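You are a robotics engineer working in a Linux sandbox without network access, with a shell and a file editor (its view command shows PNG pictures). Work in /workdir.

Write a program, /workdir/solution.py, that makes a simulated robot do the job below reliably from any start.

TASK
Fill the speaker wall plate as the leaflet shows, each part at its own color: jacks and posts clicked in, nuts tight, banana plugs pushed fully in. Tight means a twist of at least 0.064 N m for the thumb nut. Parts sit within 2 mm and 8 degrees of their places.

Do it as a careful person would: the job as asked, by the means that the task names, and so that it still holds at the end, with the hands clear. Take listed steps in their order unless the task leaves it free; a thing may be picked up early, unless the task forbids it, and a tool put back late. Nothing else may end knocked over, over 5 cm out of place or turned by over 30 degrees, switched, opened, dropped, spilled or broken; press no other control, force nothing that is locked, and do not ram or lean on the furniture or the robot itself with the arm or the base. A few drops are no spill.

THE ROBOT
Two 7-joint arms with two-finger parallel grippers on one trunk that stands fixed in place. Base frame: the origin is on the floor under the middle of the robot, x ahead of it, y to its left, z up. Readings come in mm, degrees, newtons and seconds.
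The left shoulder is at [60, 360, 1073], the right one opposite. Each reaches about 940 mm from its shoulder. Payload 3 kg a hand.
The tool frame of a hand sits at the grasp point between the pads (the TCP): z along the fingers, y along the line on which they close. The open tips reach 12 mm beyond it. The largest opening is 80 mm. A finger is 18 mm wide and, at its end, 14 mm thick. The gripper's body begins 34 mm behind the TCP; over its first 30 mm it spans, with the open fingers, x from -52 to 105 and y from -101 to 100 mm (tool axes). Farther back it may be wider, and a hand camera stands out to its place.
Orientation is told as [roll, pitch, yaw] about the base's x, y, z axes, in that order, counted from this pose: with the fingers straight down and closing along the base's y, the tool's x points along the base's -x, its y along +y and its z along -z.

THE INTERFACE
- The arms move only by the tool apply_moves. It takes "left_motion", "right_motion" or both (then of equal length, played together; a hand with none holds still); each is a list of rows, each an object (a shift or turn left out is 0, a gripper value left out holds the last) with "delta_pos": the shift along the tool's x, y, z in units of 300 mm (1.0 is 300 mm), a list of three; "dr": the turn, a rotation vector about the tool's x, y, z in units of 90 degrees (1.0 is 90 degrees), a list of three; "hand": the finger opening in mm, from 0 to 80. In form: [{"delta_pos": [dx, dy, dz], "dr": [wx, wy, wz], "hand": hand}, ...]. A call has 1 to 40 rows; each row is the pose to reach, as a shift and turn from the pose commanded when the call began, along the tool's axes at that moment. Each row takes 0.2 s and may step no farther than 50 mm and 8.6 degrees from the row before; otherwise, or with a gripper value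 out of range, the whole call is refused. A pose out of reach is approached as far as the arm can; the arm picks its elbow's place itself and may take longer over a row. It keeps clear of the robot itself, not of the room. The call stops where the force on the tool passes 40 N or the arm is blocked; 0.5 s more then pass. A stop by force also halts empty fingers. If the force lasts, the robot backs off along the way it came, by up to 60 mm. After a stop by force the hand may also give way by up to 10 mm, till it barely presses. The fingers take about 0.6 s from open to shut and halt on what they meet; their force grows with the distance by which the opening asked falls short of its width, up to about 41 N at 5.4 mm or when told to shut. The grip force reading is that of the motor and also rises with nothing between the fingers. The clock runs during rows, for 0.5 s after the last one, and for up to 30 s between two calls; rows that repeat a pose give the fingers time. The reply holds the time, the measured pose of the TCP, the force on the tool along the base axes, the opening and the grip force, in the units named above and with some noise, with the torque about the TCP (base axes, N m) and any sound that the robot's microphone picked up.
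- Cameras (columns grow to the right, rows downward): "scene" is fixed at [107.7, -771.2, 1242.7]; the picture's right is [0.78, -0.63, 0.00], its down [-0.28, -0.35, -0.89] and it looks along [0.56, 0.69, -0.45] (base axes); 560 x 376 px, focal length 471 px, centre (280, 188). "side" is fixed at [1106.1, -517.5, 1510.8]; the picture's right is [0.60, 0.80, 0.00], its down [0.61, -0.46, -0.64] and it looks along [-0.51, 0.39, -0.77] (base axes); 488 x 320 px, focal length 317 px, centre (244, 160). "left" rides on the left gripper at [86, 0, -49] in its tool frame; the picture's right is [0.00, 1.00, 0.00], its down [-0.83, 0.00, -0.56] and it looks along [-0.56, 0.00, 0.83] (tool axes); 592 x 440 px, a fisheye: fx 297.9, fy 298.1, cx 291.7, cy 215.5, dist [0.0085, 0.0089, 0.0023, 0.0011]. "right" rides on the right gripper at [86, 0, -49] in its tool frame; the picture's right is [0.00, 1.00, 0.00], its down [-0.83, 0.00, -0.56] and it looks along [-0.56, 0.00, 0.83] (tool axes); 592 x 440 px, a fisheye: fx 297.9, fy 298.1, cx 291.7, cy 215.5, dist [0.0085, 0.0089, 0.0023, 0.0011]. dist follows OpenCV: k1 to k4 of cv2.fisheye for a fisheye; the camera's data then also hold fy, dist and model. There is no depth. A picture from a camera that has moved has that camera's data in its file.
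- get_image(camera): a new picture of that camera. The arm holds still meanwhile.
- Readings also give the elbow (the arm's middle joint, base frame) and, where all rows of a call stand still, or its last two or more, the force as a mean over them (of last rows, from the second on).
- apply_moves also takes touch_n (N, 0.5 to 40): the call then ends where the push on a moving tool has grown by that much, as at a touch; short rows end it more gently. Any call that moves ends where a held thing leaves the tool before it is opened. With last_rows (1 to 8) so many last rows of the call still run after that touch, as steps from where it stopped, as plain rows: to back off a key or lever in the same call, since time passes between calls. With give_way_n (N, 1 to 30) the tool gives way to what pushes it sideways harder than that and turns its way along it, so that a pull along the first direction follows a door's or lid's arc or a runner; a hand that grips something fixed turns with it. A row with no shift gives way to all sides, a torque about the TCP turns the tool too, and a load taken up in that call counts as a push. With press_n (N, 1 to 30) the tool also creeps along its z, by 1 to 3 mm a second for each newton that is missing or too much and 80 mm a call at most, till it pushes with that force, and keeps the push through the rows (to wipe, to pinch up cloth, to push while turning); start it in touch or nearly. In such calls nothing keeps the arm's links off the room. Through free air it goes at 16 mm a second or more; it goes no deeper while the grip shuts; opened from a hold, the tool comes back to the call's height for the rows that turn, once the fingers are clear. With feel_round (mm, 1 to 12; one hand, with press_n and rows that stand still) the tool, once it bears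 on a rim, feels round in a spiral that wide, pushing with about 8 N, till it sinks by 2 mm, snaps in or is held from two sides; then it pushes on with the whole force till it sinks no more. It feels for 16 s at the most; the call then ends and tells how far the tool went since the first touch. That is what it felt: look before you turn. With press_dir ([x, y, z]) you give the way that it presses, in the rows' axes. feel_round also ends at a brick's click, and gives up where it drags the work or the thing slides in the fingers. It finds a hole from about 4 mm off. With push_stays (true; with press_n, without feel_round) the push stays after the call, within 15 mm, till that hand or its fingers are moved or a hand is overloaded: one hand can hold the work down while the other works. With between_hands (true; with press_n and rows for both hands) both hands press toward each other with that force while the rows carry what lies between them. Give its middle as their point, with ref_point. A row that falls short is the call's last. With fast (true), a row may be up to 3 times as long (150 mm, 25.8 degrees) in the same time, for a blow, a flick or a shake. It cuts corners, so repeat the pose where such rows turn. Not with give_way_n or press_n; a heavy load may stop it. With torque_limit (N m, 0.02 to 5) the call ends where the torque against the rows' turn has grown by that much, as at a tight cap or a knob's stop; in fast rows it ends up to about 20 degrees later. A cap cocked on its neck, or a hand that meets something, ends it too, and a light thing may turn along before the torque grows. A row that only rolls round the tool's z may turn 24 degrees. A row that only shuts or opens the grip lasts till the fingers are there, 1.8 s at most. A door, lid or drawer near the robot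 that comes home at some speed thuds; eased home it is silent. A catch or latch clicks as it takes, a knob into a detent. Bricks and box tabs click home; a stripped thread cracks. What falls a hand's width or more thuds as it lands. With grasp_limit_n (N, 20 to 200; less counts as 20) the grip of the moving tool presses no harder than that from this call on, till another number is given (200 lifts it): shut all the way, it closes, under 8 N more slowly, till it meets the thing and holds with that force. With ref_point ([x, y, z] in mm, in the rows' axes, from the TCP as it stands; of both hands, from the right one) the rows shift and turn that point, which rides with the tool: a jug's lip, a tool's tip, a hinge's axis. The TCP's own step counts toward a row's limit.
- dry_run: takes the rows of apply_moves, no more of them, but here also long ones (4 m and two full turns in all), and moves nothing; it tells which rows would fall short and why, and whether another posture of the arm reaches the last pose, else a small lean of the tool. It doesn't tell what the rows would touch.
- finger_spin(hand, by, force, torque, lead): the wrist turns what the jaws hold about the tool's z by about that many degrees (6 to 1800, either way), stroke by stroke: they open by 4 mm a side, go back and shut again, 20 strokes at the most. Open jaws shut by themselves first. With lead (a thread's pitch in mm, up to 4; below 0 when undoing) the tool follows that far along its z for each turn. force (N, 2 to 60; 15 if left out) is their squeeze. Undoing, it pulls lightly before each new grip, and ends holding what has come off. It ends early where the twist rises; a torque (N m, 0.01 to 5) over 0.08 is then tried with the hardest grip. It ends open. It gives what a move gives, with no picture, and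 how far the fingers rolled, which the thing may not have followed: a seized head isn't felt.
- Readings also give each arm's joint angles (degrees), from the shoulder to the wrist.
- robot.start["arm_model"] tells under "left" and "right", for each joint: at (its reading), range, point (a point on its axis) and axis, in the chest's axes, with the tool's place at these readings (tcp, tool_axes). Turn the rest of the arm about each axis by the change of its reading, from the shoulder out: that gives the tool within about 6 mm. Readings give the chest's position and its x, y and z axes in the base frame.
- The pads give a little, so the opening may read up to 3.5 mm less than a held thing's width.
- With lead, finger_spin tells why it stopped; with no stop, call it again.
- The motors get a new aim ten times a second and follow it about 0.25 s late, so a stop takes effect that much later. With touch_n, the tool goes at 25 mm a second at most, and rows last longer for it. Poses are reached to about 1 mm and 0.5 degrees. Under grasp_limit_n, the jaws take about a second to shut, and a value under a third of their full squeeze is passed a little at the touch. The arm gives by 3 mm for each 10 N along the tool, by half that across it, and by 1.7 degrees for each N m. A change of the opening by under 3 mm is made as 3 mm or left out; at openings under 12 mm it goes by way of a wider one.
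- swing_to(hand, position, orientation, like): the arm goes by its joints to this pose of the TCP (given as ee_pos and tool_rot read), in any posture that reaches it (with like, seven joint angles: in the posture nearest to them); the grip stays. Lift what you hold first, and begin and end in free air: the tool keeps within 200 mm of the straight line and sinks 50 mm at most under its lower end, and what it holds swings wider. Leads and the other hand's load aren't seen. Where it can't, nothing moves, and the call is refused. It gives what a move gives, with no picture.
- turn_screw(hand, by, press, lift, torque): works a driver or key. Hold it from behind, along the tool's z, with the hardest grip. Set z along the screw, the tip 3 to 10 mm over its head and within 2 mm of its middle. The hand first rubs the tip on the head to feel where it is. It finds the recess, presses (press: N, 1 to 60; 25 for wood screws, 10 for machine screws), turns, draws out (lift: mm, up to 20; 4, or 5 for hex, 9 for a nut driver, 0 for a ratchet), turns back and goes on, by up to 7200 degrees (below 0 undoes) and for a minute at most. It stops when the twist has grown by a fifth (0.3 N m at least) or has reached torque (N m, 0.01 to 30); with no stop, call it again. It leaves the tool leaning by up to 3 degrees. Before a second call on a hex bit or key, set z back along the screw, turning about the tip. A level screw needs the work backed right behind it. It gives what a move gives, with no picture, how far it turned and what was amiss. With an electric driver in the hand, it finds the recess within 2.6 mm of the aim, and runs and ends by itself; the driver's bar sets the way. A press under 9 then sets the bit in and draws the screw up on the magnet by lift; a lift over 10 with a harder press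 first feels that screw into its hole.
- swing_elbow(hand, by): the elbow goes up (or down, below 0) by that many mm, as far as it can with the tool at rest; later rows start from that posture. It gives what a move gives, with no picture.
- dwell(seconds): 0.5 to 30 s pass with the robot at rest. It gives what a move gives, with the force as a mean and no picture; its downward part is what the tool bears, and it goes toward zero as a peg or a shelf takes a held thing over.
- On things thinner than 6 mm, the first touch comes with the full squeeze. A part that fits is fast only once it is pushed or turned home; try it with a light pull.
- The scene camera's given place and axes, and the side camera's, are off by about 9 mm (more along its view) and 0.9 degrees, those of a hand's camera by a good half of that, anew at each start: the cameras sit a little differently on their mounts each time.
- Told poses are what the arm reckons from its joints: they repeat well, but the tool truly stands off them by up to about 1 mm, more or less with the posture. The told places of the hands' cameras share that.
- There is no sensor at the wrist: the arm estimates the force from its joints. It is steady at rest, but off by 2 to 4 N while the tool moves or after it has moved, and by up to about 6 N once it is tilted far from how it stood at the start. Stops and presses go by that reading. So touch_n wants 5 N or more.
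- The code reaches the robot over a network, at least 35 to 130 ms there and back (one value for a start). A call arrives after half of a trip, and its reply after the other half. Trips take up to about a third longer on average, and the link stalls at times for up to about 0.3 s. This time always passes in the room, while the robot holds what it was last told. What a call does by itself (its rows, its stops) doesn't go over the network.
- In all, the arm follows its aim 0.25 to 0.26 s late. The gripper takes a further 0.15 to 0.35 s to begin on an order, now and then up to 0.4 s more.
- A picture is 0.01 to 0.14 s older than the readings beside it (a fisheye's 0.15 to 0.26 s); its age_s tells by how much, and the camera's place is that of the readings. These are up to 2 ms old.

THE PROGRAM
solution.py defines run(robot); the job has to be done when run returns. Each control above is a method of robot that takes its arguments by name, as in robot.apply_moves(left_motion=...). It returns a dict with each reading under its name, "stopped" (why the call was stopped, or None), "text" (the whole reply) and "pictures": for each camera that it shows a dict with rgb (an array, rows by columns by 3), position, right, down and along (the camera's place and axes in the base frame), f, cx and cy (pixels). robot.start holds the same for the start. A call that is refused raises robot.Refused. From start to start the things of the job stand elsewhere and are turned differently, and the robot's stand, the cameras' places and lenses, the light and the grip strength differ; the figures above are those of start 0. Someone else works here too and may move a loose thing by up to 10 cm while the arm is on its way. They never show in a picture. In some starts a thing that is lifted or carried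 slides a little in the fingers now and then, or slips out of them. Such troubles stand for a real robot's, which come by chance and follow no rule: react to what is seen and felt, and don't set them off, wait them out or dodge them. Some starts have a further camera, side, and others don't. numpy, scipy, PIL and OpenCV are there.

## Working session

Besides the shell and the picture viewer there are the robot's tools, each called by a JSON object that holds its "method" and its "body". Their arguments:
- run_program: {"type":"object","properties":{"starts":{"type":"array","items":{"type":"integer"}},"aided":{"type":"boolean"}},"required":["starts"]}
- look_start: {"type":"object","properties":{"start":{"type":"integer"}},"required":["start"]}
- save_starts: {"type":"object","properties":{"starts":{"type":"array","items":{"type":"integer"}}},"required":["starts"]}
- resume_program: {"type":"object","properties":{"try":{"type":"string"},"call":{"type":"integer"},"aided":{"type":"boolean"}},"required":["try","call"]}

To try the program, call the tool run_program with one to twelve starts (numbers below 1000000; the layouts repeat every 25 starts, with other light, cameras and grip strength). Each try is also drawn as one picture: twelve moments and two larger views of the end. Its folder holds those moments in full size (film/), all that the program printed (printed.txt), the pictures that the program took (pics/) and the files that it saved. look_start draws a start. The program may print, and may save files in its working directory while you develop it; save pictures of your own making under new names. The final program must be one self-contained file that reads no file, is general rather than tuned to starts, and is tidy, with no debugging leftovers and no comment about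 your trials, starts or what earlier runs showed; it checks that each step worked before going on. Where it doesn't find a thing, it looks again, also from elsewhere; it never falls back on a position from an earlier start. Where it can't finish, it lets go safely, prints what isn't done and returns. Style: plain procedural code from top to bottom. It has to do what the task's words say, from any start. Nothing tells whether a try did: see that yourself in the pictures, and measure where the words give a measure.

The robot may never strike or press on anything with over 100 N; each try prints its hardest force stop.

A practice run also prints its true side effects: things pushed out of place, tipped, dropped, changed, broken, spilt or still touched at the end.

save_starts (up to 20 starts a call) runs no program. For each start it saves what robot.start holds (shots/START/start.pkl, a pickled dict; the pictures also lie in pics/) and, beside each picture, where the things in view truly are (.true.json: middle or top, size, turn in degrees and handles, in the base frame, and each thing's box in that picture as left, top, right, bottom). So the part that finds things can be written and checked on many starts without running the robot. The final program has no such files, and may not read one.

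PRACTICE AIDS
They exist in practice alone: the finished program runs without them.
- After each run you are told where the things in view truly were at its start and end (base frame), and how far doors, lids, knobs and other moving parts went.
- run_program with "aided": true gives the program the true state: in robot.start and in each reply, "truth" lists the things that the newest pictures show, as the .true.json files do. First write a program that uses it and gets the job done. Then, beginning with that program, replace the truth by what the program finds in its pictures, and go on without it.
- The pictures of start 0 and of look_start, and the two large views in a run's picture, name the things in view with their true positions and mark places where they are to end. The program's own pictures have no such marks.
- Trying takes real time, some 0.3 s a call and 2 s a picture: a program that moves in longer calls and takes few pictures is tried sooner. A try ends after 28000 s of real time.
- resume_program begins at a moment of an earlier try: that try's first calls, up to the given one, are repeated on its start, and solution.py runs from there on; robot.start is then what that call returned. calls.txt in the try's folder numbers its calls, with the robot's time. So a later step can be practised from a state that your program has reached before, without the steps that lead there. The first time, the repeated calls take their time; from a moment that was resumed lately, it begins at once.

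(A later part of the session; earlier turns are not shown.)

```bash
cd /workdir; wc -l src/*; cat build.py; cat dev/ed.py; cat src/10_base* src/15_hand*
```

```text
  216 src/10_base.py
   32 src/15_hand.py
  233 src/20_sight.py
   63 src/30_plate.py
  236 src/40_parts.py
  246 src/50_arms.py
  160 src/55_survey.py
  222 src/60_plan.py
  141 src/70_handle.py
  262 src/80_fit.py
  103 src/90_run.py
 1914 total
"""build.py [final | dev [state.pkl] [stop-expression]]"""
import sys,glob,re,zlib,base64
mode=sys.argv[1] if len(sys.argv)>1 else 'dev'
text=''.join(open(f).read() for f in sorted(glob.glob('/workdir/src/*.py')))
if mode=='final':
    text=''.join(l for l in text.splitlines(True) if not l.rstrip().endswith('#D'))
else:
    text+=open('/workdir/dev/debug.py').read()
    for a in sys.argv[2:]:
        if a.endswith('.pkl'): text+='\nSTATE=%r\n'%base64.b64encode(zlib.compress(open(a,'rb').read())).decode()
        elif a.endswith('.py'): text+='\n'+open(a).read()
        elif a.isdigit(): text+='\nLIMIT=%s\nUNTIL=%d\n'%(a,__import__('time').time()+int(a)+200)
        else: text+='\nSTOP=%r\n'%a
compile(text,'solution.py','exec')
open('/workdir/solution.py','w').write(text)
print(mode,len(text.splitlines()),'lines')
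import glob
def sub(m,a,b,all=False):
    f=glob.glob(f'/workdir/src/{m}*.py')[0] if m.isdigit() else m
    s=open(f).read(); assert a in s,(f,a); assert all or s.count(a)==1,(f,a,s.count(a)); open(f,'w').write(s.replace(a,b))
"""Fills a speaker wall plate: jacks, bushings, binding posts, thumb nuts, banana plugs.

Lengths are in mm, angles in degrees, forces in N. A pose is a point p and a matrix R
whose columns are the axes, both in the robot's base frame.
"""
import contextlib
import functools
import heapq
import itertools
import math
import re
from types import SimpleNamespace as Record

import cv2
import numpy as np
from scipy import ndimage
from scipy.optimize import least_squares
from scipy.spatial.transform import Rotation

# ------------------------------------------------------------------ geometry

X, Y, Z = np.eye(3)
EYE = np.eye(3)
DOWN = np.diag([-1.0, 1.0, -1.0])
norm = np.linalg.norm
cv2.setNumThreads(1)


def unit(v):
    return v / np.sqrt((v * v).sum(-1, keepdims=True) + 1e-24)


def cross(a, b):
    return a[..., [1, 2, 0]] * b[..., [2, 0, 1]] - a[..., [2, 0, 1]] * b[..., [1, 2, 0]]


def turn(vector):
    """The matrix of a rotation vector."""
    return cv2.Rodrigues(np.radians(vector, dtype=float))[0]


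def turn_of(R):
    """The rotation vector of a matrix."""
    return Rotation.from_matrix(R).as_rotvec(degrees=True)


def turn_between(R, other_R):
    return math.degrees(math.acos(max(-1, min(1, (np.vdot(R, other_R) - 1) / 2))))


def axes_from(x, z):
    z = unit(z)
    x = unit(x - z * (x @ z))
    return np.array([x, cross(z, x), z]).T


def heading(v):
    return math.degrees(math.atan2(v[1], v[0]))


def wrap(angle):
    return (angle + 180) % 360 - 180


def level(v):
    return v * [1, 1, 0]


def angle_between(a, b):
    return math.degrees(math.acos(max(-1, min(1, a @ b / math.sqrt((a @ a) * (b @ b))))))


# ------------------------------------------------------------------ the things of the job

OTHER, WHITE, BLACK, RED, GOLD, GREEN, PURPLE, BLUE, WOOD, LIT_WOOD, INK, HOLE, SHINE, TABLE = range(14)
NAMES = {WHITE: "white", BLACK: "black", RED: "red", GREEN: "green", PURPLE: "purple", BLUE: "blue"}


def box(z0, z1, half_x, half_y, colour=OTHER, x=0.0, y=0.0):
    return Record(round=False, colour=colour, centre=np.array([x, y, (z0 + z1) / 2]),
                  half=np.array([half_x, half_y, (z1 - z0) / 2]))


def rod(z0, z1, radius, colour=OTHER, x=0.0, y=0.0):
    solid = box(z0, z1, radius, radius, colour, x, y)
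    solid.round = True
    return solid


def body(solids, p, R):
    return Record(solids=solids, p=np.array(p, float), R=R)


# The kit, in its own frame: the origin is on the table under the middle of the plate.
PLATE_TOP = 44.5
JACK_HOLES = [(0, 0), (33, 0), (-33, 0)]
POST_HOLES = [(24, -52), (-24, -52), (24, 52), (-24, 52)]
PLATE = [box(38, PLATE_TOP, 57, 81.5, WHITE, 4)]
MARKS = ([rod(PLATE_TOP, PLATE_TOP + 0.02, 14.25, INK, x, y) for x, y in POST_HOLES]
         + [rod(PLATE_TOP, PLATE_TOP + 0.04, 12.05, WHITE, x, y) for x, y in POST_HOLES]
         + [box(PLATE_TOP, PLATE_TOP + 0.02, 6.9, 2.9, INK, x, y)
            for x, _ in JACK_HOLES for y in (-16, 16)])
OPENINGS = ([rod(PLATE_TOP, PLATE_TOP + 0.06, 7.1, HOLE, x, y) for x, y in POST_HOLES]
            + [box(PLATE_TOP, PLATE_TOP + 0.06, 8.3, 7.4, HOLE, x, y) for x, y in JACK_HOLES])
CRADLE = [box(0, 10, 66, 115, WOOD, 4), box(10, 38, 66, 14.5, WOOD, 4, 83.5), box(10, 38, 66, 14.5, WOOD, 4, -83.5)]
RACKS = {"bushing": box(0, 9, 16.3, 95, WOOD, -85.6, 250), "post": box(0, 19.3, 16.3, 95, WOOD, -10.4, 250),
         "jack": box(0, 11, 18.4, 75, WOOD, 64.3, 230), "plug": box(0, 19.3, 16.3, 95, WOOD, 24.4, -250)}
SLOTS = {"bushing": [(-85.6, 181 + 46 * i) for i in range(4)], "post": [(-10.6, 181 + 46 * i) for i in range(4)],
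         "jack": [(64.3, 182.5 + 47.5 * i) for i in range(3)], "plug": [(24.4, -181 - 46 * i) for i in range(4)]}
RACK_HOLES = ([rod(9, 9.06, 7.5, HOLE, *slot) for slot in SLOTS["bushing"]]
              + [rod(19.3, 19.36, 4.3, HOLE, *slot) for slot in SLOTS["post"]]
              + [box(11, 11.06, 9.3, 8.4, HOLE, *slot) for slot in SLOTS["jack"]])
RACK_TOPS = [box(2 * rack.half[2], 2 * rack.half[2] + 0.03, *rack.half[:2], LIT_WOOD, *rack.centre[:2])
             for rack in RACKS.values()]
FIXTURES = PLATE + CRADLE + list(RACKS.values())


def jack_shape(colour):
    solids = [box(-17, 0, 8.05, 7.1, colour), box(0, 7.9, 10.4, 9.1, colour)]
    if colour == BLUE:
        return solids + [box(7.9, 7.95, 3.7, 5.5, HOLE)]
    return solids + [rod(7.9, 16.2, 4.1, WHITE) if colour == GREEN else rod(7.9, 16, 3.6, GOLD)]


def post_shape(colour):
    return [rod(-21.6, 0, 3.4, GOLD), rod(0, 9.2, 8.6, colour), rod(9.2, 22.5, 3.8, GOLD), rod(22.5, 22.55, 2.2, HOLE)]


def bushing_shape(colour):
    return [rod(-6.2, 0, 6.2, colour), rod(0, 7.8, 10.65, colour), rod(7.8, 7.85, 3.9, HOLE)]


def nut_shape(colour):
    return [rod(0, 15.8, 8.75, colour), rod(15.8, 16.5, 8.6, SHINE), rod(16.5, 16.55, 3.6, HOLE)]


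def plug_shape(colour):
    return [rod(-19, 0, 2, GOLD), rod(0, 5, 5, GOLD), rod(5, 32, 6.2, colour)]


# The kinds of parts, in the leaflet's order. A part's origin lies on its axis, at the shoulder on which
# it rests when it is home, and z points to its top.
#   tilts: how it can rest on the table.     in_rack: the origin's height when it stands in its rack.
#   neck, waist: fingers hold it above the neck to put it in, and below the waist to hand it over.
#   seat: the origin's height over the plate when it is home. Counted from there, it meets its opening
#   at entry, is safely in at inside, and slides down to rest without force.
KINDS = {
    "jack": Record(shape=jack_shape, tilts=(0, 84, 180), in_rack=17.2, neck=2.8, waist=-1,
                   seat=0, entry=17.5, inside=11, rest=6.3),
    "bushing": Record(shape=bushing_shape, tilts=(0, 56, 90, 180), in_rack=9, neck=1.5, waist=-0.5,
                      seat=0, entry=6.2, inside=3.5, rest=0),
    "post": Record(shape=post_shape, tilts=(90,), in_rack=22, neck=11.3, waist=9,
                   seat=8.4, entry=22, inside=15, rest=2),
    "nut": Record(shape=nut_shape, tilts=(0, 90, 180), in_rack=None, neck=7, waist=6,
                  seat=17.9, entry=13.5, inside=7, rest=3),
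    "plug": Record(shape=plug_shape, tilts=(90,), in_rack=20, neck=17, waist=15,
                   seat=35, entry=19, inside=10, rest=0),
}


def skin(solid, spacing):
    """Points all over a solid's surface."""
    steps = [np.linspace(-1, 1, 2 * math.ceil(half / spacing) + 1) for half in solid.half]
    points = np.array([point for point in itertools.product(*steps) if max(map(abs, point)) == 1])
    if solid.round:
        points[:, :2] = unit(points[:, :2]) * np.abs(points[:, :2]).max(1, keepdims=True)
    return solid.centre + points * solid.half


@functools.lru_cache(None)
def model_of(kind, colour):
    solids = KINDS[kind].shape(colour)
    return Record(kind=kind, colour=colour, solids=solids, skin=np.vstack([skin(solid, 2) for solid in solids]))


def part_at(kind, colour, p, R):
    return placed(model_of(kind, colour), p, R)


def placed(thing, p, R):
    return Record(**{**vars(thing), "p": np.array(p, float), "R": R})


def carried(thing, p, R):
    """A thing whose pose is given in the frame p, R, with its pose in the base frame."""
    return placed(thing, p + R @ thing.p, R @ thing.R)


def relative(thing, p, R):
    """A thing with its pose in the frame p, R."""
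    return placed(thing, (thing.p - p) @ R, R.T @ thing.R)


def overhang(solids, up):
    """How far the solids reach below their origin, given the way up in their frame."""
    return max(solid.half[2] * abs(up[2]) - solid.centre @ up
               + (solid.half[0] * norm(up[:2]) if solid.round else solid.half[:2] @ np.abs(up[:2]))
               for solid in solids)


def middle_of(part):
    """The middle of the part's widest solid."""
    return part.p + part.R @ max(part.solids, key=lambda solid: solid.half.prod()).centre


def distance_to(thing, points):
    """How far each point is from the thing; below 0 inside it."""
    local = (points - thing.p) @ thing.R
    nearest = np.full(len(points), np.inf)
    for solid in thing.solids:
        offset = np.abs(local - solid.centre)
        if solid.round:
            offset[:, :2] = np.hypot(offset[:, 0], offset[:, 1])[:, None] * [1, 0] - [0, 1e3]
        beyond = offset - solid.half
        nearest = np.minimum(nearest, norm(np.maximum(beyond, 0), axis=1) + np.minimum(beyond.max(1), 0))
    return nearest


# ------------------------------------------------------------------ the hand's shape

TIP = 12.3  # how far the finger tips reach beyond the tool point
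PAD = 9  # half the width of a finger
WRIST = 207  # how far the wrist lies behind the tool point
PALM = [box(-115, -35, 26, 101), box(-84, -44, 13, 17, x=-40), box(-85, -44, 18, 14, x=95),
        box(-125, -80, 35, 14, x=60), rod(-260, -105, 48), rod(-290, -150, 62, x=-30)]
FINGER = [box(-6.5, TIP, PAD, 7, y=7), box(-20, -6.5, 10, 10, y=12), box(-35, -20, 10.5, 13, y=18)]
PALM_POINTS = np.vstack([skin(solid, 13 if solid.half.max() < 110 and not solid.round else 30) for solid in PALM])
FINGER_POINTS = np.vstack([skin(solid, spacing) for solid, spacing in zip(FINGER, (3.5, 7, 7))])


def hand_shape(opening):
    return PALM + [Record(**{**vars(solid), "centre": (solid.centre + opening / 2 * Y) * [1, side, 1]})
                   for solid in FINGER for side in (1, -1)]


def clearance(p, R, opening, things, floor):
    """How much room the hand has to spare in this pose, among the things and over the floor."""
    finger = FINGER_POINTS + opening / 2 * Y
    room = np.inf
    for points, needed in ((np.vstack([finger, finger * [1, -1, 1]]), 0.8), (PALM_POINTS, 4)):
        points = points @ R.T + p
        low, high = points.min(0) - 50, points.max(0) + 50
        gaps = [distance_to(thing, points).min() for thing in things
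                if not hasattr(thing, "kind") or ((thing.p > low) & (thing.p < high)).all()]
        room = min(room, min(gaps, default=np.inf) - needed)
        if points[:, 2].min() < floor + needed:
            return -math.inf
    return room
```

```bash
cd /workdir; cat src/50_arms* src/55_survey*
```

```text
# ------------------------------------------------------------------ moving the arms

CRUISE = 180  # the tool point's height over the table on its way
LOWEST_CARRY = 45  # a carried part stays this high over the table,
HEADROOM = 14  # and this far from all else
LONGEST_STRETCH = 717
WIDEST_TWIST = 175
STIFFNESS = 2.0  # N for each mm that the aim lies beyond a blocked tool


class Setback(Exception):
    """A step did not work out. The message tells what was seen or felt."""


def take_readings(job, reply):
    job.sounds += re.findall("snap|pop", reply["text"].partition("heard")[2])
    for arm in job.arms:
        if arm.name + "_ee_pos" in reply:
            arm.p = np.array(reply[arm.name + "_ee_pos"], float)
            arm.R = Rotation.from_euler("xyz", reply[arm.name + "_tool_rot"], degrees=True).as_matrix() @ DOWN
            arm.opening = reply[arm.name + "_opening"]
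            arm.joints = reply[arm.name + "_joint angles"]
            arm.force = np.array(reply[arm.name + "_contact_force"], float)
            arm.torque = np.array(reply[arm.name + "_torque"], float)
    job.reply = reply if "clock" in reply and "left_ee_pos" in reply else job.reply  #D


def call(job, control, **arguments):
    reply = getattr(job.robot, control)(**arguments)
    job.calls += 1  #D
    take_readings(job, reply)
    return reply


def middle_twist(arm):
    """The middle of the range through which the wrist can twist."""
    return -math.copysign(45, arm.shoulder[1])


def twist_of(arm, p, R):
    """How far the wrist has to twist for this pose."""
    twist = heading((R[1, 1] - R[0, 0], -R[1, 0] - R[0, 1])) - heading(p - WRIST * R[:, 2] - arm.shoulder)
    return wrap(twist - middle_twist(arm)) + middle_twist(arm)


def attitude(arm, p, R):
    """The tool's lean from the vertical, and its yaw as the wrist gets to it."""
    lean = unit(cross(-Z, R[:, 2])) * angle_between(-Z, R[:, 2])
    return lean, heading(p - WRIST * R[:, 2] - arm.shoulder) + twist_of(arm, p, R)


def oriented(yaw, lean=(0, 0, 0)):
    return turn(lean) @ turn(yaw * Z) @ DOWN


def stretch(arm, p, R):
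    """How far the arm is stretched out in this pose."""
    wrist = p - WRIST * R[:, 2] - arm.shoulder
    along = wrist @ R[:, 2]
    return math.hypot(math.sqrt(max(0, wrist @ wrist - along ** 2)) - 88, along)


def strain(arm, p, R):
    """How awkward the pose, and the way down to it, is for the arm; infinite beyond its reach."""
    longest = max(stretch(arm, p, R), stretch(arm, p + 140 * Z, R))
    twist = twist_of(arm, p, R)
    wound = abs(twist - middle_twist(arm))
    if longest > LONGEST_STRETCH or wound > WIDEST_TWIST:
        return math.inf
    return (0.12 * max(0, longest - 680) + 2 * max(0, longest - 708)
            + 0.015 * abs(twist) + 0.05 * max(0, wound - 125) + 0.5 * max(0, wound - 148))


def glide(arm, start, end, step=45.0):
    """Poses from start to end, turning the way round that the wrist can."""
    (lean, yaw), (last_lean, last_yaw) = attitude(arm, *start), attitude(arm, *end)
    count = math.ceil(max(norm(end[0] - start[0]) / step, (norm(last_lean - lean) + abs(last_yaw - yaw)) / 8, 0.1))
    return [(start[0] + (end[0] - start[0]) * t, oriented(yaw + (last_yaw - yaw) * t, lean + (last_lean - lean) * t))
            for t in np.arange(1, count + 1) / count]


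def rows_for(arm, path, opening=None):
    p0, R0 = arm.aim
    rows, last = [], np.zeros(3)
    for p, R in path:
        spin = turn_of(R0.T @ R)
        last = spin * (1 - 360 / norm(spin)) if norm(spin - last) > 180 else spin
        rows.append({"delta_pos": ((p - p0) @ R0 / 300).tolist(), "dr": (last / 90).tolist()})
        if opening is not None:
            rows[-1]["hand"] = float(np.clip(opening, 0, 80))
    return rows


def play(job, arm, path, opening=None, **limits):
    """Sends the tool through the poses. Tells whether it was stopped on the way."""
    for first in range(0, len(path), 30):
        piece = path[first:first + 30]
        reply = call(job, "apply_moves", **{arm.name + "_motion": rows_for(arm, piece, opening)}, **limits)
        note_move(job, arm, piece, opening, limits)  #D
        arm.parked = False
        if reply["stopped"] or "press_n" in limits or "out of reach" in reply["text"]:
            nearest = min([arm.aim, *piece], key=lambda pose: norm(pose[0] - arm.p))[1]
            arm.aim = arm.p, nearest if turn_between(nearest, arm.R) < 1.2 else arm.R
            return True
        arm.aim = piece[-1]
    return False


def fly(job, arm, corners, opening=None, step=45.0):
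    """Moves the tool through free air by way of the corners, and checks that it arrives."""
    path = []
    for start, end in zip([arm.aim, *corners], corners):
        if norm(end[0] - start[0]) > 0.5 or turn_between(end[1], start[1]) > 0.5 or end is corners[-1]:
            path += glide(arm, start, end, step) + [end]
    stopped = play(job, arm, path, opening)
    p, R = arm.aim
    off, askew = arm.p - p, turn_of(arm.R @ R.T)
    arrived = not stopped and norm(off) < 5 and norm(askew) < 2.5
    trust = 0.5 if arrived else 1
    arm.aim = p + trust * off, turn(trust * askew) @ R
    if not arrived:
        check_hold(job, arm)
        raise Setback(f"the {arm.name} arm did not get to {np.round(corners[-1][0])}")


def obstacles(job):
    return [job.kit, *job.bulky, *job.fitted, *job.loose]


def passes(job, arm, p, R):
    """Whether the hand and the part in it are well clear of everything in this pose."""
    part = carried(arm.held, p, R)
    points = part.skin[::5] @ part.R.T + part.p
    return (points[:, 2].min() > job.kit.p[2] + LOWEST_CARRY
            and all(distance_to(thing, points).min() > HEADROOM for thing in obstacles(job))
            and clearance(p, R, arm.opening, obstacles(job), job.kit.p[2] + LOWEST_CARRY) > HEADROOM)


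def route(job, arm, p, R):
    """The corners of a way to the pose that leads over everything and keeps in front of the leaflet.

    A part is carried no higher than it has to be.
    """
    def raised(point):
        return point + max(0, job.kit.p[2] + height - point[2]) * Z

    def in_front(point):
        return raised(point) - max(0, (point - job.kit.p) @ job.kit.R[:, 0] - 120) * job.kit.R[:, 0]

    p0, R0 = arm.aim
    if norm(level(p - p0)) < 25 and turn_between(R, R0) < 30:
        return [(p, R)]
    for height in range(70 if arm.held else CRUISE, CRUISE + 1, 10):
        way = [(raised(p0), R0), (in_front(p0), R0), (in_front(p), R), (raised(p), R)]
        if height == CRUISE or all(passes(job, arm, *pose) for start, end in zip(way, way[1:])
                                   for pose in glide(arm, start, end, 15)):
            return way + [(p, R)]


def travel(job, arm, p, R, opening=None):
    fly(job, arm, route(job, arm, p, R), opening, step=25 if arm.held else 45)


def can_travel(job, arm, p, R):
    """Whether the arm gets to the pose, once the other one is out of its way."""
    park(job, other(job, arm))
    corners = route(job, arm, p, R)
    path = [pose for start, end in zip([arm.aim, *corners], corners) for pose in glide(arm, start, end, 200)[::-4][::-1]]
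    reply = job.robot.dry_run(**{arm.name + "_motion": rows_for(arm, path)})
    job.calls += 1  #D
    if "would fall short" in reply["text"]: note(job, "dry", reply["text"][:300])  #D
    return "would fall short" not in reply["text"]


def home_in(job, arm, p, R):
    """Brings the tool to a pose close by, and corrects what the joints' friction leaves."""
    for higher in (1.5, 1, 0.5, 0):
        fly(job, arm, [(p + higher * Z, R)], step=20)
        if norm(level(arm.p - p)) < 0.4:
            break


def shift(job, arm, offset, step=20.0, opening=None, **limits):
    """Moves the tool by an offset. Tells whether it was stopped."""
    p, R = arm.aim
    return play(job, arm, glide(arm, arm.aim, (p + offset, R), step), opening, **limits)


def grip(job, arm, opening, force=200):
    play(job, arm, [arm.aim], opening, grasp_limit_n=force)


def giving(arm, p, R, depth):
    """The aim that makes a tool which is blocked at p, R push straight down, depth times the arm's stiffness."""
    outward = unit(level(p - arm.shoulder))
    return p - depth * (Z + 0.3 * outward), turn(0.05 * depth * cross(Z, outward)) @ R


def push(job, arm, way, force):
    """Pushes straight down with this force on something that may yield by way, then lets up."""
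    p, R = arm.aim
    full = force / STIFFNESS
    path = [giving(arm, p - max(0, depth - full) * Z, R, min(depth, full))
            for depth in np.arange(1.5, way + full + 1.5, 1.5)]
    if not play(job, arm, path + path[-1:], touch_n=force + 4):
        play(job, arm, glide(arm, arm.aim, (arm.p, R), 5))


def park(job, arm):
    if not arm.parked:
        side = np.sign(arm.shoulder[1])
        travel(job, arm, np.array([380, 490 * side, job.kit.p[2] + 260]), oriented(0))
        arm.parked = True


def straighten(job, arm):
    """Swings an empty arm back into its plain posture if its elbow has wandered off to one side."""
    if abs(arm.joints[2]) > 50 and not arm.held:
        park(job, arm)
        outward = abs(heading(arm.p - arm.shoulder))
        with contextlib.suppress(job.robot.Refused):
            call(job, "swing_to", hand=arm.name, position=arm.p.tolist(), orientation=[0, 0, 0],
                 like=[-outward, -25, 0, 150, 0, 55, -outward])
        note(job, "swung", arm.name, np.round(arm.joints), np.round(arm.p))  #D
        arm.aim = arm.p, arm.R


def other(job, arm):
    return next(each for each in job.arms if each is not arm)


def check_hold(job, arm):
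    """Notices a part that has slipped out of the fingers, or has got into another hold between them."""
    held = arm.held
    if held and abs(arm.opening - held.width) > 3:
        call(job, "dwell", seconds=1.0)
        if arm.opening < 3:
            arm.held, job.stale = None, True
            job.loose.append(carried(held, arm.p, arm.R))
            raise Setback(f"the {held.kind} is no longer between the fingers")
        held.width = arm.opening
        if held.then != "move":
            held.then = "move"
            raise Setback(f"the {held.kind} has shifted between the fingers")


# ------------------------------------------------------------------ looking over the bench

# Places for the tool, in the kit's frame: x, y, height and the wrist's twist.
PLATE_STATIONS = [(0, 0, 190, 0), (10, 0, 170, 70), (10, 0, 170, -70), (25, 0, 125, 0)]
BENCH_STATIONS = {
    "right": [(-130, -20, 150, 0), (-130, -190, 150, 0), (-130, -350, 150, 0), (-10, -350, 150, 0),
              (-10, -190, 150, 0), (100, -190, 160, -30), (100, -340, 160, 20), (110, -20, 160, -20)],
    "left": [(-130, 140, 150, 0), (-130, 300, 150, 0), (-20, 310, 150, 0), (-10, 170, 150, 0),
             (100, 130, 160, 30), (110, 300, 160, 0), (115, 230, 190, 40)],
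}
BENCH = np.array([[-300, -435], [290, 400]])


def hand_body(arm):
    return body(hand_shape(arm.opening), arm.p, arm.R)


def look(job, arm):
    picture = call(job, "get_image", camera=arm.name)["pictures"][arm.name]
    view = tint(view_of(picture, arm.correction), arm.light)
    view.arm, view.screens = arm, [hand_body(each) for each in job.arms if each is arm or not each.parked]
    note_view(job, arm, picture, view)  #D
    return view


def visit(job, arm, station, opening=0):
    """Takes the arm as near to a station as it gets without strain."""
    p = job.kit.p + job.kit.R @ station[:3]
    R = oriented(heading(p - arm.shoulder) + station[3])
    while stretch(arm, p, R) > 695:
        p = p - 5 * unit(level(p - arm.shoulder))
    park(job, other(job, arm))
    straighten(job, arm)
    fly(job, arm, [(p, R)] if arm.aim[0][2] > job.kit.p[2] + 115 else route(job, arm, p, R), opening)


def find_plate(job):
    """Finds the plate roughly: in the first pictures, else with the hands' cameras from other places."""
    patterns = {yaw: plate_pattern(yaw, 3) for yaw in range(-24, 25, 6)}
    views = [view_of(picture) for picture in job.robot.start["pictures"].values()]
    left, right = job.arms
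    for arm, x, y in ((right, 450, -250), (left, 450, 250), (right, 600, -150), (left, 600, 150), (None, 0, 0)):
        score, p, yaw = max((match_plate(view, 600 * X, 450, range(680, 801, 12), patterns, 3) for view in views),
                            key=lambda match: match[0])
        note(job, "plate", score, p, yaw)  #D
        if score > 0.55:
            job.kit = body(FIXTURES, p, turn(yaw * Z))
            return
        if arm:
            fly(job, arm, [(np.array([x, y, 1080.0]), oriented(0))], 0)
            views = [look(job, arm)]
    raise Setback("the plate is not to be seen")


def sight_plate(job, view):
    """The pose of the plate's marks in a close view, or None."""
    yaw = heading(job.kit.R[:, 0])
    patterns = {yaw + off: plate_pattern(yaw + off, 1.5) for off in (-4, 0, 4)}
    score, p, yaw = match_plate(view, job.kit.p, 75 if job.table is None else 24,
                                job.kit.p[2] + np.arange(-42, 43, 6) * (1 if job.table is None else 0.3), patterns, 1.5)
    if score < 0.4:
        return None
    marks = fit_marks(view, body([], p, turn(yaw * Z)), screens=job.fitted)
    note(job, "sight", score, marks.match, marks.p)  #D
    return marks if marks.match > 0.55 else None


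def feel_table(job, arm):
    """The table's height, from a touch on the plate between two of its holes."""
    p = job.kit.p + job.kit.R @ [0, -52, PLATE_TOP + TIP]
    travel(job, arm, p + 16 * Z, job.kit.R @ DOWN, 0)
    if not shift(job, arm, -30 * Z, 1.5, touch_n=6):
        raise Setback("the fingers did not meet the plate")
    height = arm.p[2] - TIP - PLATE_TOP
    shift(job, arm, 30 * Z)
    return height


def read_colours(views, kit):
    """Which colour goes into which hole, by the marks printed beside the holes."""
    def shade(points):
        points = kit.p + (points + PLATE_TOP * Z) @ kit.R.T
        rgb = [sample(view.rgb, project(view, points[None]))[0][in_sight(view, points)] / view.arm.light[:3]
               for view in views]
        return chroma(np.vstack(rgb)).mean(0)

    ring = 13.1 * np.array([turn(angle * Z) @ X for angle in range(0, 360, 10)])
    redness = [shade(ring + [x, y, 0]) @ [1, -0.5, -0.5] for x, y in POST_HOLES]
    shades = [shade(np.array([[x + dx, y + dy, 0] for dx in (-4, 0, 4) for dy in (-16, 16)])) for x, y in JACK_HOLES]
    hues = {GREEN: [-1, 1.6, -0.6], PURPLE: [0.4, -1.5, 1.1], BLUE: [-1.4, 0, 1.4]}
    jacks = max(itertools.permutations(hues), key=lambda order: sum(s @ hues[c] for s, c in zip(shades, order)))
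    return jacks, [RED if red > np.median(redness) else BLACK for red in redness]


def measure_plate(job):
    """Looks at the plate from all sides with both hands, to place it and to correct their cameras."""
    sightings = []
    for arm in job.arms[::-1]:
        for station in PLATE_STATIONS:
            if station is PLATE_STATIONS[-1] and job.table is None and sightings:
                job.table = feel_table(job, arm)
            visit(job, arm, station)
            view = look(job, arm)
            marks = sight_plate(job, view)
            if marks:
                sightings.append((arm.name, view, marks))
                job.kit, corrections = calibrate(sightings, job.table)
        views = [corrected(view, corrections[name]) for name, view, _ in sightings if name == arm.name]
        if len(views) < 2 or job.table is None:
            raise Setback(f"the {arm.name} camera did not make out the plate")
        arm.light = np.median([balance(view, job.kit) for view in views], 0)
    for arm in job.arms:
        arm.correction = corrections[arm.name]
        note(job, "calibrated", arm.name, job.kit.p, heading(job.kit.R[:, 0]), arm.correction, arm.light)  #D
    return [tint(corrected(view, view.arm.correction), view.arm.light) for _, view, _ in sightings]


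def scenery(job, without=None, near=None):
    """Everything on the table, or of the parts only those near a place."""
    parts = [part for part in job.fitted + job.loose
             if part is not without and (near is None or norm(part.p - near) < 110)]
    return [body(FIXTURES + MARKS + OPENINGS + RACK_HOLES + RACK_TOPS, job.kit.p, job.kit.R), *job.bulky, *parts]


def wanted(job):
    return sorted({(goal.kind, goal.colour) for goal in job.goals})


def survey(job, views=()):
    """Looks over the whole bench, each time from other places, and lists the loose parts anew."""
    views = list(views)
    aside = job.chance.uniform(-1, 1, 4) * [20, 45, 10, 35] - [20, 0, 0, 0] if job.surveys else np.zeros(4)
    for arm in job.arms:
        for station in BENCH_STATIONS[arm.name] + ([] if views[:1] and not job.surveys else PLATE_STATIONS[1:2]):
            visit(job, arm, station + aside)
            views.append(look(job, arm))
    job.edges, job.bulky = surroundings(views, job.kit)
    wider = 100 if job.surveys else 0
    low, high = np.maximum(job.edges[0] - 5, BENCH[0] - wider), np.minimum(job.edges[1] + 5, BENCH[1])
    job.loose = []
    job.loose = detect(views, job.kit, scenery(job), low, high, wanted(job))
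    job.surveys, job.stale = job.surveys + 1, False
    note_parts(job, "survey", job.loose)  #D


def find_again(job, part, views):
    """The part as close views show it. If it is not where it was, the list of loose parts is put right."""
    middle = ((middle_of(part) - job.kit.p) @ job.kit.R)[:2]
    job.loose = [each for each in job.loose if each is not part]
    for half, kinds in ((16, [(part.kind, part.colour)]), (125, wanted(job))):
        found = [each for each in detect(views, job.kit, scenery(job, near=part.p), middle - half, middle + half, kinds)
                 if each.share + each.match > 0.65
                 and all(distance_to(known, middle_of(each)[None])[0] > 4 for known in job.loose + job.fitted)]
        note_parts(job, "again", found)  #D
        job.loose += found
        if found and half < 20:
            return found[0]
    raise Setback(f"the {part.kind} is not where it was")
```

```bash
cd /workdir; cat src/60_plan* src/70_handle*
```

```text
# ------------------------------------------------------------------ planning grasps

STEEPEST_FIT = 21  # how far the tool may lean while it puts a part in
DETOUR = 32  # the cost of laying a part down on the way, in the scale on which holds are compared


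def pad_reach(R, direction):
    """How far the pads of a tool so turned reach beyond the tool point in this direction."""
    x, _, z = direction @ R
    return PAD * abs(x) + max(TIP * z, -6.5 * z)


def skew_of(part, R):
    """How far the tool's closing line is from being square to the part."""
    closing = np.abs(R[:, 1] @ part.R)
    return math.degrees(math.acos(min(1, max(closing[:2]) if part.kind == "jack" else norm(closing[:2]))))


def tool_turns(job, part):
    """The ways to turn the tool over a part, each with its skew."""
    axis = part.R[:, 2]
    standing = abs(axis[2]) > 0.9
    facing = heading(part.R[:, 0] if standing and (part.kind == "jack" or axis[2] ** 2 > 0.99) else axis)
    rolls = (0, -10, 10) if standing and part.kind != "jack" and not is_racked(job.kit, part) else (0,)
    for swing, lean, roll in itertools.product(range(0, 360, 15 if standing else 10), range(-40, 41, 8), rolls):
        R = turn((facing + swing) * Z) @ turn(lean * Y) @ turn(roll * X) @ DOWN
        yield R, skew_of(part, R)


def lowest(R, floor):
    """How low the tool point may be over the floor."""
    return floor + 2.2 + pad_reach(R, -Z) + 29 * abs(R[2, 1])


def square_holds(job, part, floor):
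    """Holds across the part's axis: the style, how ill it suits the part, and the tool's pose.

    By the "top", the part can be put in or stood up. By the "foot", it can be handed over.
    """
    kind, axis = KINDS[part.kind], part.R[:, 2]
    for R, across in tool_turns(job, part):
        slant = angle_between(-R[:, 2], axis)
        if slant < 45 and across < (6 if part.kind == "jack" else 18):
            style, p = "top", part.p + axis * (kind.neck + pad_reach(R, -axis))
        elif slant > 78 and across < 7 and R[:, 0] @ axis < 0.1:
            style, p = "foot", part.p + axis * (kind.waist - pad_reach(R, axis))
        else:
            continue
        yield style, across, p + max(0, lowest(R, floor) - p[2]) * Z, R


def rough_hold(part, floor, R, across, aside, higher):
    """A hold in which a part can only be laid down elsewhere."""
    p = level(middle_of(part) + aside * unit(level(R[:, 0]))) + (lowest(R, floor) + higher) * Z
    return "anyhow", min(across, 90 - across) + abs(aside) + higher, p, R


def rough_holds(job, part, floor):
    heights = (0, 5, 9.8) if part.kind == "jack" else (0,)
    for R, across in tool_turns(job, part) if abs(part.R[2, 2]) < 0.9 else ():
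        for aside, higher in itertools.product((0, -3.5, 3.5, -7, 7, -12, 12), heights):
            yield rough_hold(part, floor, R, across, aside, higher)


def odd_holds(job, part, floor):
    """Rough holds drawn at random, for a part so hemmed in that the others find no room."""
    for yaw, lean, roll, aside, higher in job.chance.uniform([0, -45, -15, -22, 0], [360, 45, 15, 22, 9], (9000, 5)):
        R = turn(yaw * Z) @ turn(lean * Y) @ turn(roll * X) @ DOWN
        yield rough_hold(part, floor, R, skew_of(part, R), aside, higher)


def between_pads(part, p, R):
    """The tool point that centres the fingers on the part, its width there, and the width to pass over."""
    x, y, z = ((part.skin @ part.R.T + part.p - p) @ R).T
    gripped = (np.abs(x) < PAD - 0.5) & (z < TIP - 2)
    if gripped.sum() < 12:
        return None
    middle = (y[gripped].max() + y[gripped].min()) / 2
    passed = (np.abs(x) < PAD + 1.5) & (z < TIP + 0.9)
    return p + middle * R[:, 1], np.ptp(y[gripped]), 2 * np.abs(y[passed] - middle).max()


def placings(arm, held, p, R, yaws):
    """The tool's poses that bring the held part to p, R or turned by one of the yaws; the easiest first."""
    options = []
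    for yaw in yaws:
        tool = turn(yaw * Z) @ R @ held.R.T
        options.append(Record(p=p - tool @ held.p, R=tool, yaw=yaw, cost=strain(arm, p - tool @ held.p, tool)))
    return sorted((option for option in options if option.cost < math.inf), key=lambda option: option.cost)


def seatings(job, arm, held, seat):
    return placings(arm, held, seat, job.kit.R, (0, 180) if held.kind == "jack" else range(0, 360, 20))


def seat_of(kit, goal):
    return kit.p + kit.R @ [*goal.hole, PLATE_TOP + KINDS[goal.kind].seat]


def open_goals(job, part):
    return [goal for goal in job.goals if (goal.kind, goal.colour) == (part.kind, part.colour)]


def fitting_cost(job, arm, held):
    """How hard it is for the arm to put the part, held so, into one of its holes."""
    return min((option.cost for goal in open_goals(job, held)
                for option in seatings(job, arm, held, seat_of(job.kit, goal))[:1]), default=math.inf)


def in_hand(part, p, R, wide=False):
    """The part's pose in the tool's frame once the pads have squared it. A wide jack is held across its long side."""
    held = relative(part, p, R)
    axis = unit(held.R[:, 2] * [1, 0, 1])
    return placed(held, held.p * [1, 0, 1], axes_from(Y if wide else cross(Y, axis), axis))


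def sequel(job, arm, part, style, p, R, known):
    """What can follow on this hold: "fit", "hand over" or "move", and how much work that is."""
    kind = KINDS[part.kind]
    if style == "top":
        wide = part.kind == "jack" and abs(R[:, 1] @ part.R[:, 0]) > 0.7
        held = in_hand(part, p, R, wide)
        slant = angle_between(-Z, held.R[:, 2])
        key = arm.name, wide, round(held.R[0, 2], 1)
        if key not in known:
            known[key] = fitting_cost(job, arm, held) if slant < STEEPEST_FIT else math.inf
        if known[key] < math.inf:
            return "fit", known[key] + 0.45 * slant + wide
        if 0 not in kind.tilts:
            return "move", math.inf
        if held.R[0, 2] > -0.5:  # it can be stood up without the hand's camera meeting the table
            return "move", 25 + 0.1 * slant
    if style == "foot":
        taker = other(job, arm)
        if taker.name not in known:
            known[taker.name] = fitting_cost(job, taker, placed(part, (kind.neck + TIP) * Z, DOWN))
        if known[taker.name] < math.inf:
            return "hand over", 10 + known[taker.name]
    return "move", DETOUR


def options_for(job, part, arms, holds):
    """The holds on a part that the arms can reach, each with its cost if nothing is in the way."""
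    under = ground(job.kit, middle_of(part))
    on_kit = part.p[2] - overhang(part.solids, part.R[2]) > job.kit.p[2] + under - 3
    known = {}
    for style, skew, p, R in holds(job, part, job.kit.p[2] + under * on_kit):
        for arm in arms:
            cost = strain(arm, p, R)
            if cost < math.inf:
                then, work = sequel(job, arm, part, style, p, R, known)
                cost += work + 0.5 * skew + 0.1 * angle_between(-Z, R[:, 2]) + job.doubt * job.chance.random()
                cost += 200 * max(0, 0.8 - part.share - part.match) + 0.01 * turn_between(R, arm.R)
                yield Record(arm=arm, part=part, style=style, then=then, p=p, R=R, cost=cost, opening=None)


def with_room(job, option, least):
    """The option with the opening that suits the room around the part, and the cost of a tight fit; or None."""
    centred = between_pads(option.part, option.p, option.R)
    if not centred or centred[2] > 70:
        return None
    p, width, passed = centred
    things = [job.kit] + [part for part in job.fitted + job.loose if part is not option.part]
    fits = []
    for margin, cost in ((2, 6), (3.5, 2), (6, 0)):
        room = clearance(p, option.R, passed + 2 * margin, things, job.kit.p[2])
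        if room < least:
            break
        fits.append((cost + 2.5 * max(0, 2.5 - room) + 6 * max(0, -room), passed + 2 * margin))
    if not fits:
        return None
    cost, opening = min(fits)
    room = min(clearance(p + higher * Z, option.R, opening, job.bulky, 0) for higher in (0, 50, 140))
    if room < -14:
        return None
    cost += option.cost + 0.5 * max(0, 8 - room) + 4 * max(0, -room)
    if option.style == "anyhow":
        cost += 15 * np.clip(passed - width - 0.7, 0, 5)  # the pads meet the part with their rims
    cost += 12 * sum(norm(p - tried.p) < 3 and turn_between(option.R, tried.R) < 15 for tried in job.failures)
    return Record(**{**vars(option), "p": p, "width": width, "opening": opening, "cost": cost, "room": room})


def ranked_options(job, parts, arms):
    """The ways in which one of the arms has room to take one of the parts, the easiest first."""
    queue, numbers = [], itertools.count()
    for holds, dearest, least_room in ((square_holds, DETOUR, 0), (rough_holds, 2 * DETOUR, 0), (odd_holds, math.inf, -7)):
        queue += [(option.cost, next(numbers), option) for part in parts
                  for option in options_for(job, part, arms, holds)]
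        heapq.heapify(queue)
        while queue and queue[0][0] < dearest:
            option = heapq.heappop(queue)[2]
            if option.opening:
                yield option
            elif option := with_room(job, option, least_room):
                heapq.heappush(queue, (option.cost, next(numbers), option))


def first_in_reach(job, options):
    """The first of the options whose pose its arm gets to, or None. Skips the like of those that it doesn't."""
    refused = []
    for option in options:
        if all(option.arm is not each.arm or turn_between(option.R, each.R) > 12 or norm(option.p - each.p) > 8
               for each in refused):
            if can_travel(job, option.arm, option.p, option.R):
                return option
            refused.append(option)
        if len(refused) > 60:
            break
    return None


def free_spots(job):
    """Places on the bare table in front of the kit that both arms reach; the roomiest first."""
    grid = level_grid(job.kit.p + job.kit.R @ [-140, 30, 0], 60, 240, 12, job.kit.R).reshape(-1, 3)
    local = (grid - job.kit.p) @ job.kit.R
    room = np.min([distance_to(thing, grid + 5 * Z) for thing in scenery(job)]
                  + [local[:, 0] - job.edges[0][0] - 10], 0)
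    reach = np.array([max(stretch(arm, point, DOWN) for arm in job.arms) for point in grid])
    merit = np.minimum(room, 60) - 0.5 * np.maximum(reach - 670, 0) - 0.01 * reach
    return grid[np.argsort(-merit - job.doubt * job.chance.random(len(grid)))]


# ------------------------------------------------------------------ taking parts up and laying them down

def lift(job, arm, height, opening=None):
    fly(job, arm, [(arm.aim[0] + height * Z, arm.aim[1])], opening, step=15)


def reach_for(job, arm, p, step=4.0):
    """Moves the open fingers around a part. They stop at a touch, and then go back."""
    start = arm.aim
    if shift(job, arm, p - start[0], step, touch_n=8) and norm(arm.p - p) > 1.5:
        short = norm(arm.p - p)
        fly(job, arm, [start])
        raise Setback(f"the {arm.name} hand met something {short:.0f} mm before its aim")


def close_on(job, arm, part, style, width, then):
    """Shuts the fingers, first gently, and checks that they hold something of this width."""
    opened = arm.opening
    grip(job, arm, 0, 20)
    found = arm.opening
    if found < 5 or (style != "anyhow" and abs(found - width) > 3.3):
        grip(job, arm, opened)
        raise Setback(f"the fingers closed to {found:.0f} mm on a {part.kind} of {width:.0f} mm")
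    if style == "anyhow":
        arm.held = relative(part, arm.p, arm.R)
    else:
        grip(job, arm, 0)
        arm.held = in_hand(part, arm.p, arm.R, part.kind == "jack" and found > (18.8 if style == "top" else 15.4))
    vars(arm.held).update(style=style, width=arm.opening, then=then, lay=part.R)


def let_go(job, arm):
    grip(job, arm, arm.opening + 8)
    arm.held = None


def take(job, parts):
    """Picks up whichever of the parts is easiest to get at, after a close look at it."""
    option = first_in_reach(job, ranked_options(job, parts, job.arms))
    note_option(job, option)  #D
    if not option:
        job.stale = True
        raise Setback(f"there is no way to take hold of the {parts[0].kind}")
    arm, views = option.arm, []
    for height in (135, 65):
        travel(job, arm, option.p + height * Z, option.R, option.opening)
        views.append(look(job, arm))
    part = find_again(job, option.part, views)
    option = first_in_reach(job, ranked_options(job, [part], [arm]))
    note_option(job, option)  #D
    if not option:
        raise Setback(f"the {arm.name} hand finds no hold on the {part.kind}")
    travel(job, arm, option.p + 30 * Z, option.R, option.opening)
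    job.failures.append(option)
    reach_for(job, arm, option.p)
    close_on(job, arm, part, option.style, option.width, option.then)
    job.failures.pop()
    job.loose = [each for each in job.loose if each is not part]
    lift(job, arm, 45)
    check_hold(job, arm)


def sight_held(job, holder, view):
    """Corrects the held part's pose in the fingers by a view of it."""
    check_hold(job, holder)
    sideways = 0.4 if view.arm is holder else 0.8
    part = carried(holder.held, holder.p, holder.R)
    fits = [settle(placed(part, part.p + slide * holder.R[:, 2], part.R), [view], (0.4, sideways, 0.6, 0.2, 1.3, 0.2),
                   (6, 4, 3, 2, 1.5), frame=holder.R) for slide in (0, 2.5, 5)]
    seen = max(fits, key=lambda fit: fit.match - np.abs((fit.p - part.p) @ holder.R) @ [0.06, 0, 0.02])
    note(job, "fits", [(round(fit.match, 2), np.round((fit.p - part.p) @ holder.R, 1)) for fit in fits])  #D
    note_held(job, holder, view, seen)  #D
    holder.held = relative(seen, holder.p, holder.R)


def hand_over(job, giver):
    """Shows the held part's top to the other hand, which takes it from there."""
    taker, kind = other(job, giver), KINDS[giver.held.kind]
    slant = angle_between(-Z, giver.held.R[:, 2])
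    side, rise = np.sign(taker.shoulder[1]) * Y, math.radians(90 - slant / 2)
    up = side * math.cos(rise) + Z * math.sin(rise)
    tallest = max([job.kit.p[2] + 55] + [part.p[2] + overhang(part.solids, -Z) for part in job.fitted])
    place = np.array([max(job.kit.p[0] - 130, 400), 0, tallest + 40 + 0.7 * max(0, slant - 90)])
    park(job, taker)
    travel(job, giver, place, axes_from(-up, up * [1, 1, -1]))
    part = carried(giver.held, giver.p, giver.R)
    width = 2 * max(solid.half[1] for solid in part.solids if solid.centre[2] + solid.half[2] > kind.neck)
    travel(job, taker, part.p + (kind.neck + TIP + 55) * up, axes_from(-X, -up), width + 14)
    sight_held(job, giver, look(job, taker))
    part = carried(giver.held, giver.p, giver.R)
    up = part.R[:, 2]
    p, R = part.p + (kind.neck + TIP) * up, axes_from(-X, -up)
    fly(job, taker, [(p + 20 * up, R)])
    try:
        reach_for(job, taker, p, 3)
        close_on(job, taker, part, "top", width, "fit")
    except Setback:
        fly(job, taker, [(p + 55 * up, R)])
        raise
    let_go(job, giver)
    fly(job, giver, [(giver.aim[0] - 55 * giver.aim[1][:, 2], giver.aim[1])], step=20)
    park(job, giver)
    check_hold(job, taker)


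def resting_places(job, held):
    """Where and how the held part can be left: its origin, its axes and the yaws to choose from."""
    if held.style == "top" and 0 not in KINDS[held.kind].tilts:
        return [(p, EYE, range(0, 360, 20)) for p in rack_places(job.kit, held.kind)
                if all(norm(part.p - p) > 25 for part in job.loose)]
    ways = [(EYE, range(0, 360, 20))] if held.style == "top" else []
    if abs(held.lay[2, 2]) < 0.9:
        ways.append((held.lay, np.arange(-60, 61, 20) - heading(held.lay[:, 2])))
    spots = free_spots(job)[:60]
    return [(spot + overhang(held.solids, R[2]) * Z, R, yaws)
            for R, yaws in ways + [(held.lay, range(0, 360, 20))] for spot in spots]


def set_down(job, arm):
    """Leaves the held part where there is room to take it up in a better way."""
    held = arm.held
    options = (option for p, R, yaws in resting_places(job, held) for option in placings(arm, held, p, R, yaws)[:3]
               if clearance(option.p + 2 * Z, option.R, arm.opening + 8, obstacles(job), job.kit.p[2]) > 0
               and can_travel(job, arm, option.p, option.R))
    option = next(options, None)
    if not option:
        raise Setback(f"there is no room to set the {held.kind} down")
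    travel(job, arm, option.p + 25 * Z, option.R)
    check_hold(job, arm)
    if held.style == "top" and 0 not in KINDS[held.kind].tilts:
        if lower_into(job, arm, option.p + option.R @ held.p, option.R @ held.R, 19, 10) > 10:
            raise Setback(f"the {held.kind} does not go into its rack")
    else:
        shift(job, arm, -32 * Z, 2.5, touch_n=6)
    part = carried(held, arm.p, arm.R)
    part.share = part.match = 1
    let_go(job, arm)
    job.loose.append(part)
    lift(job, arm, 45)
```

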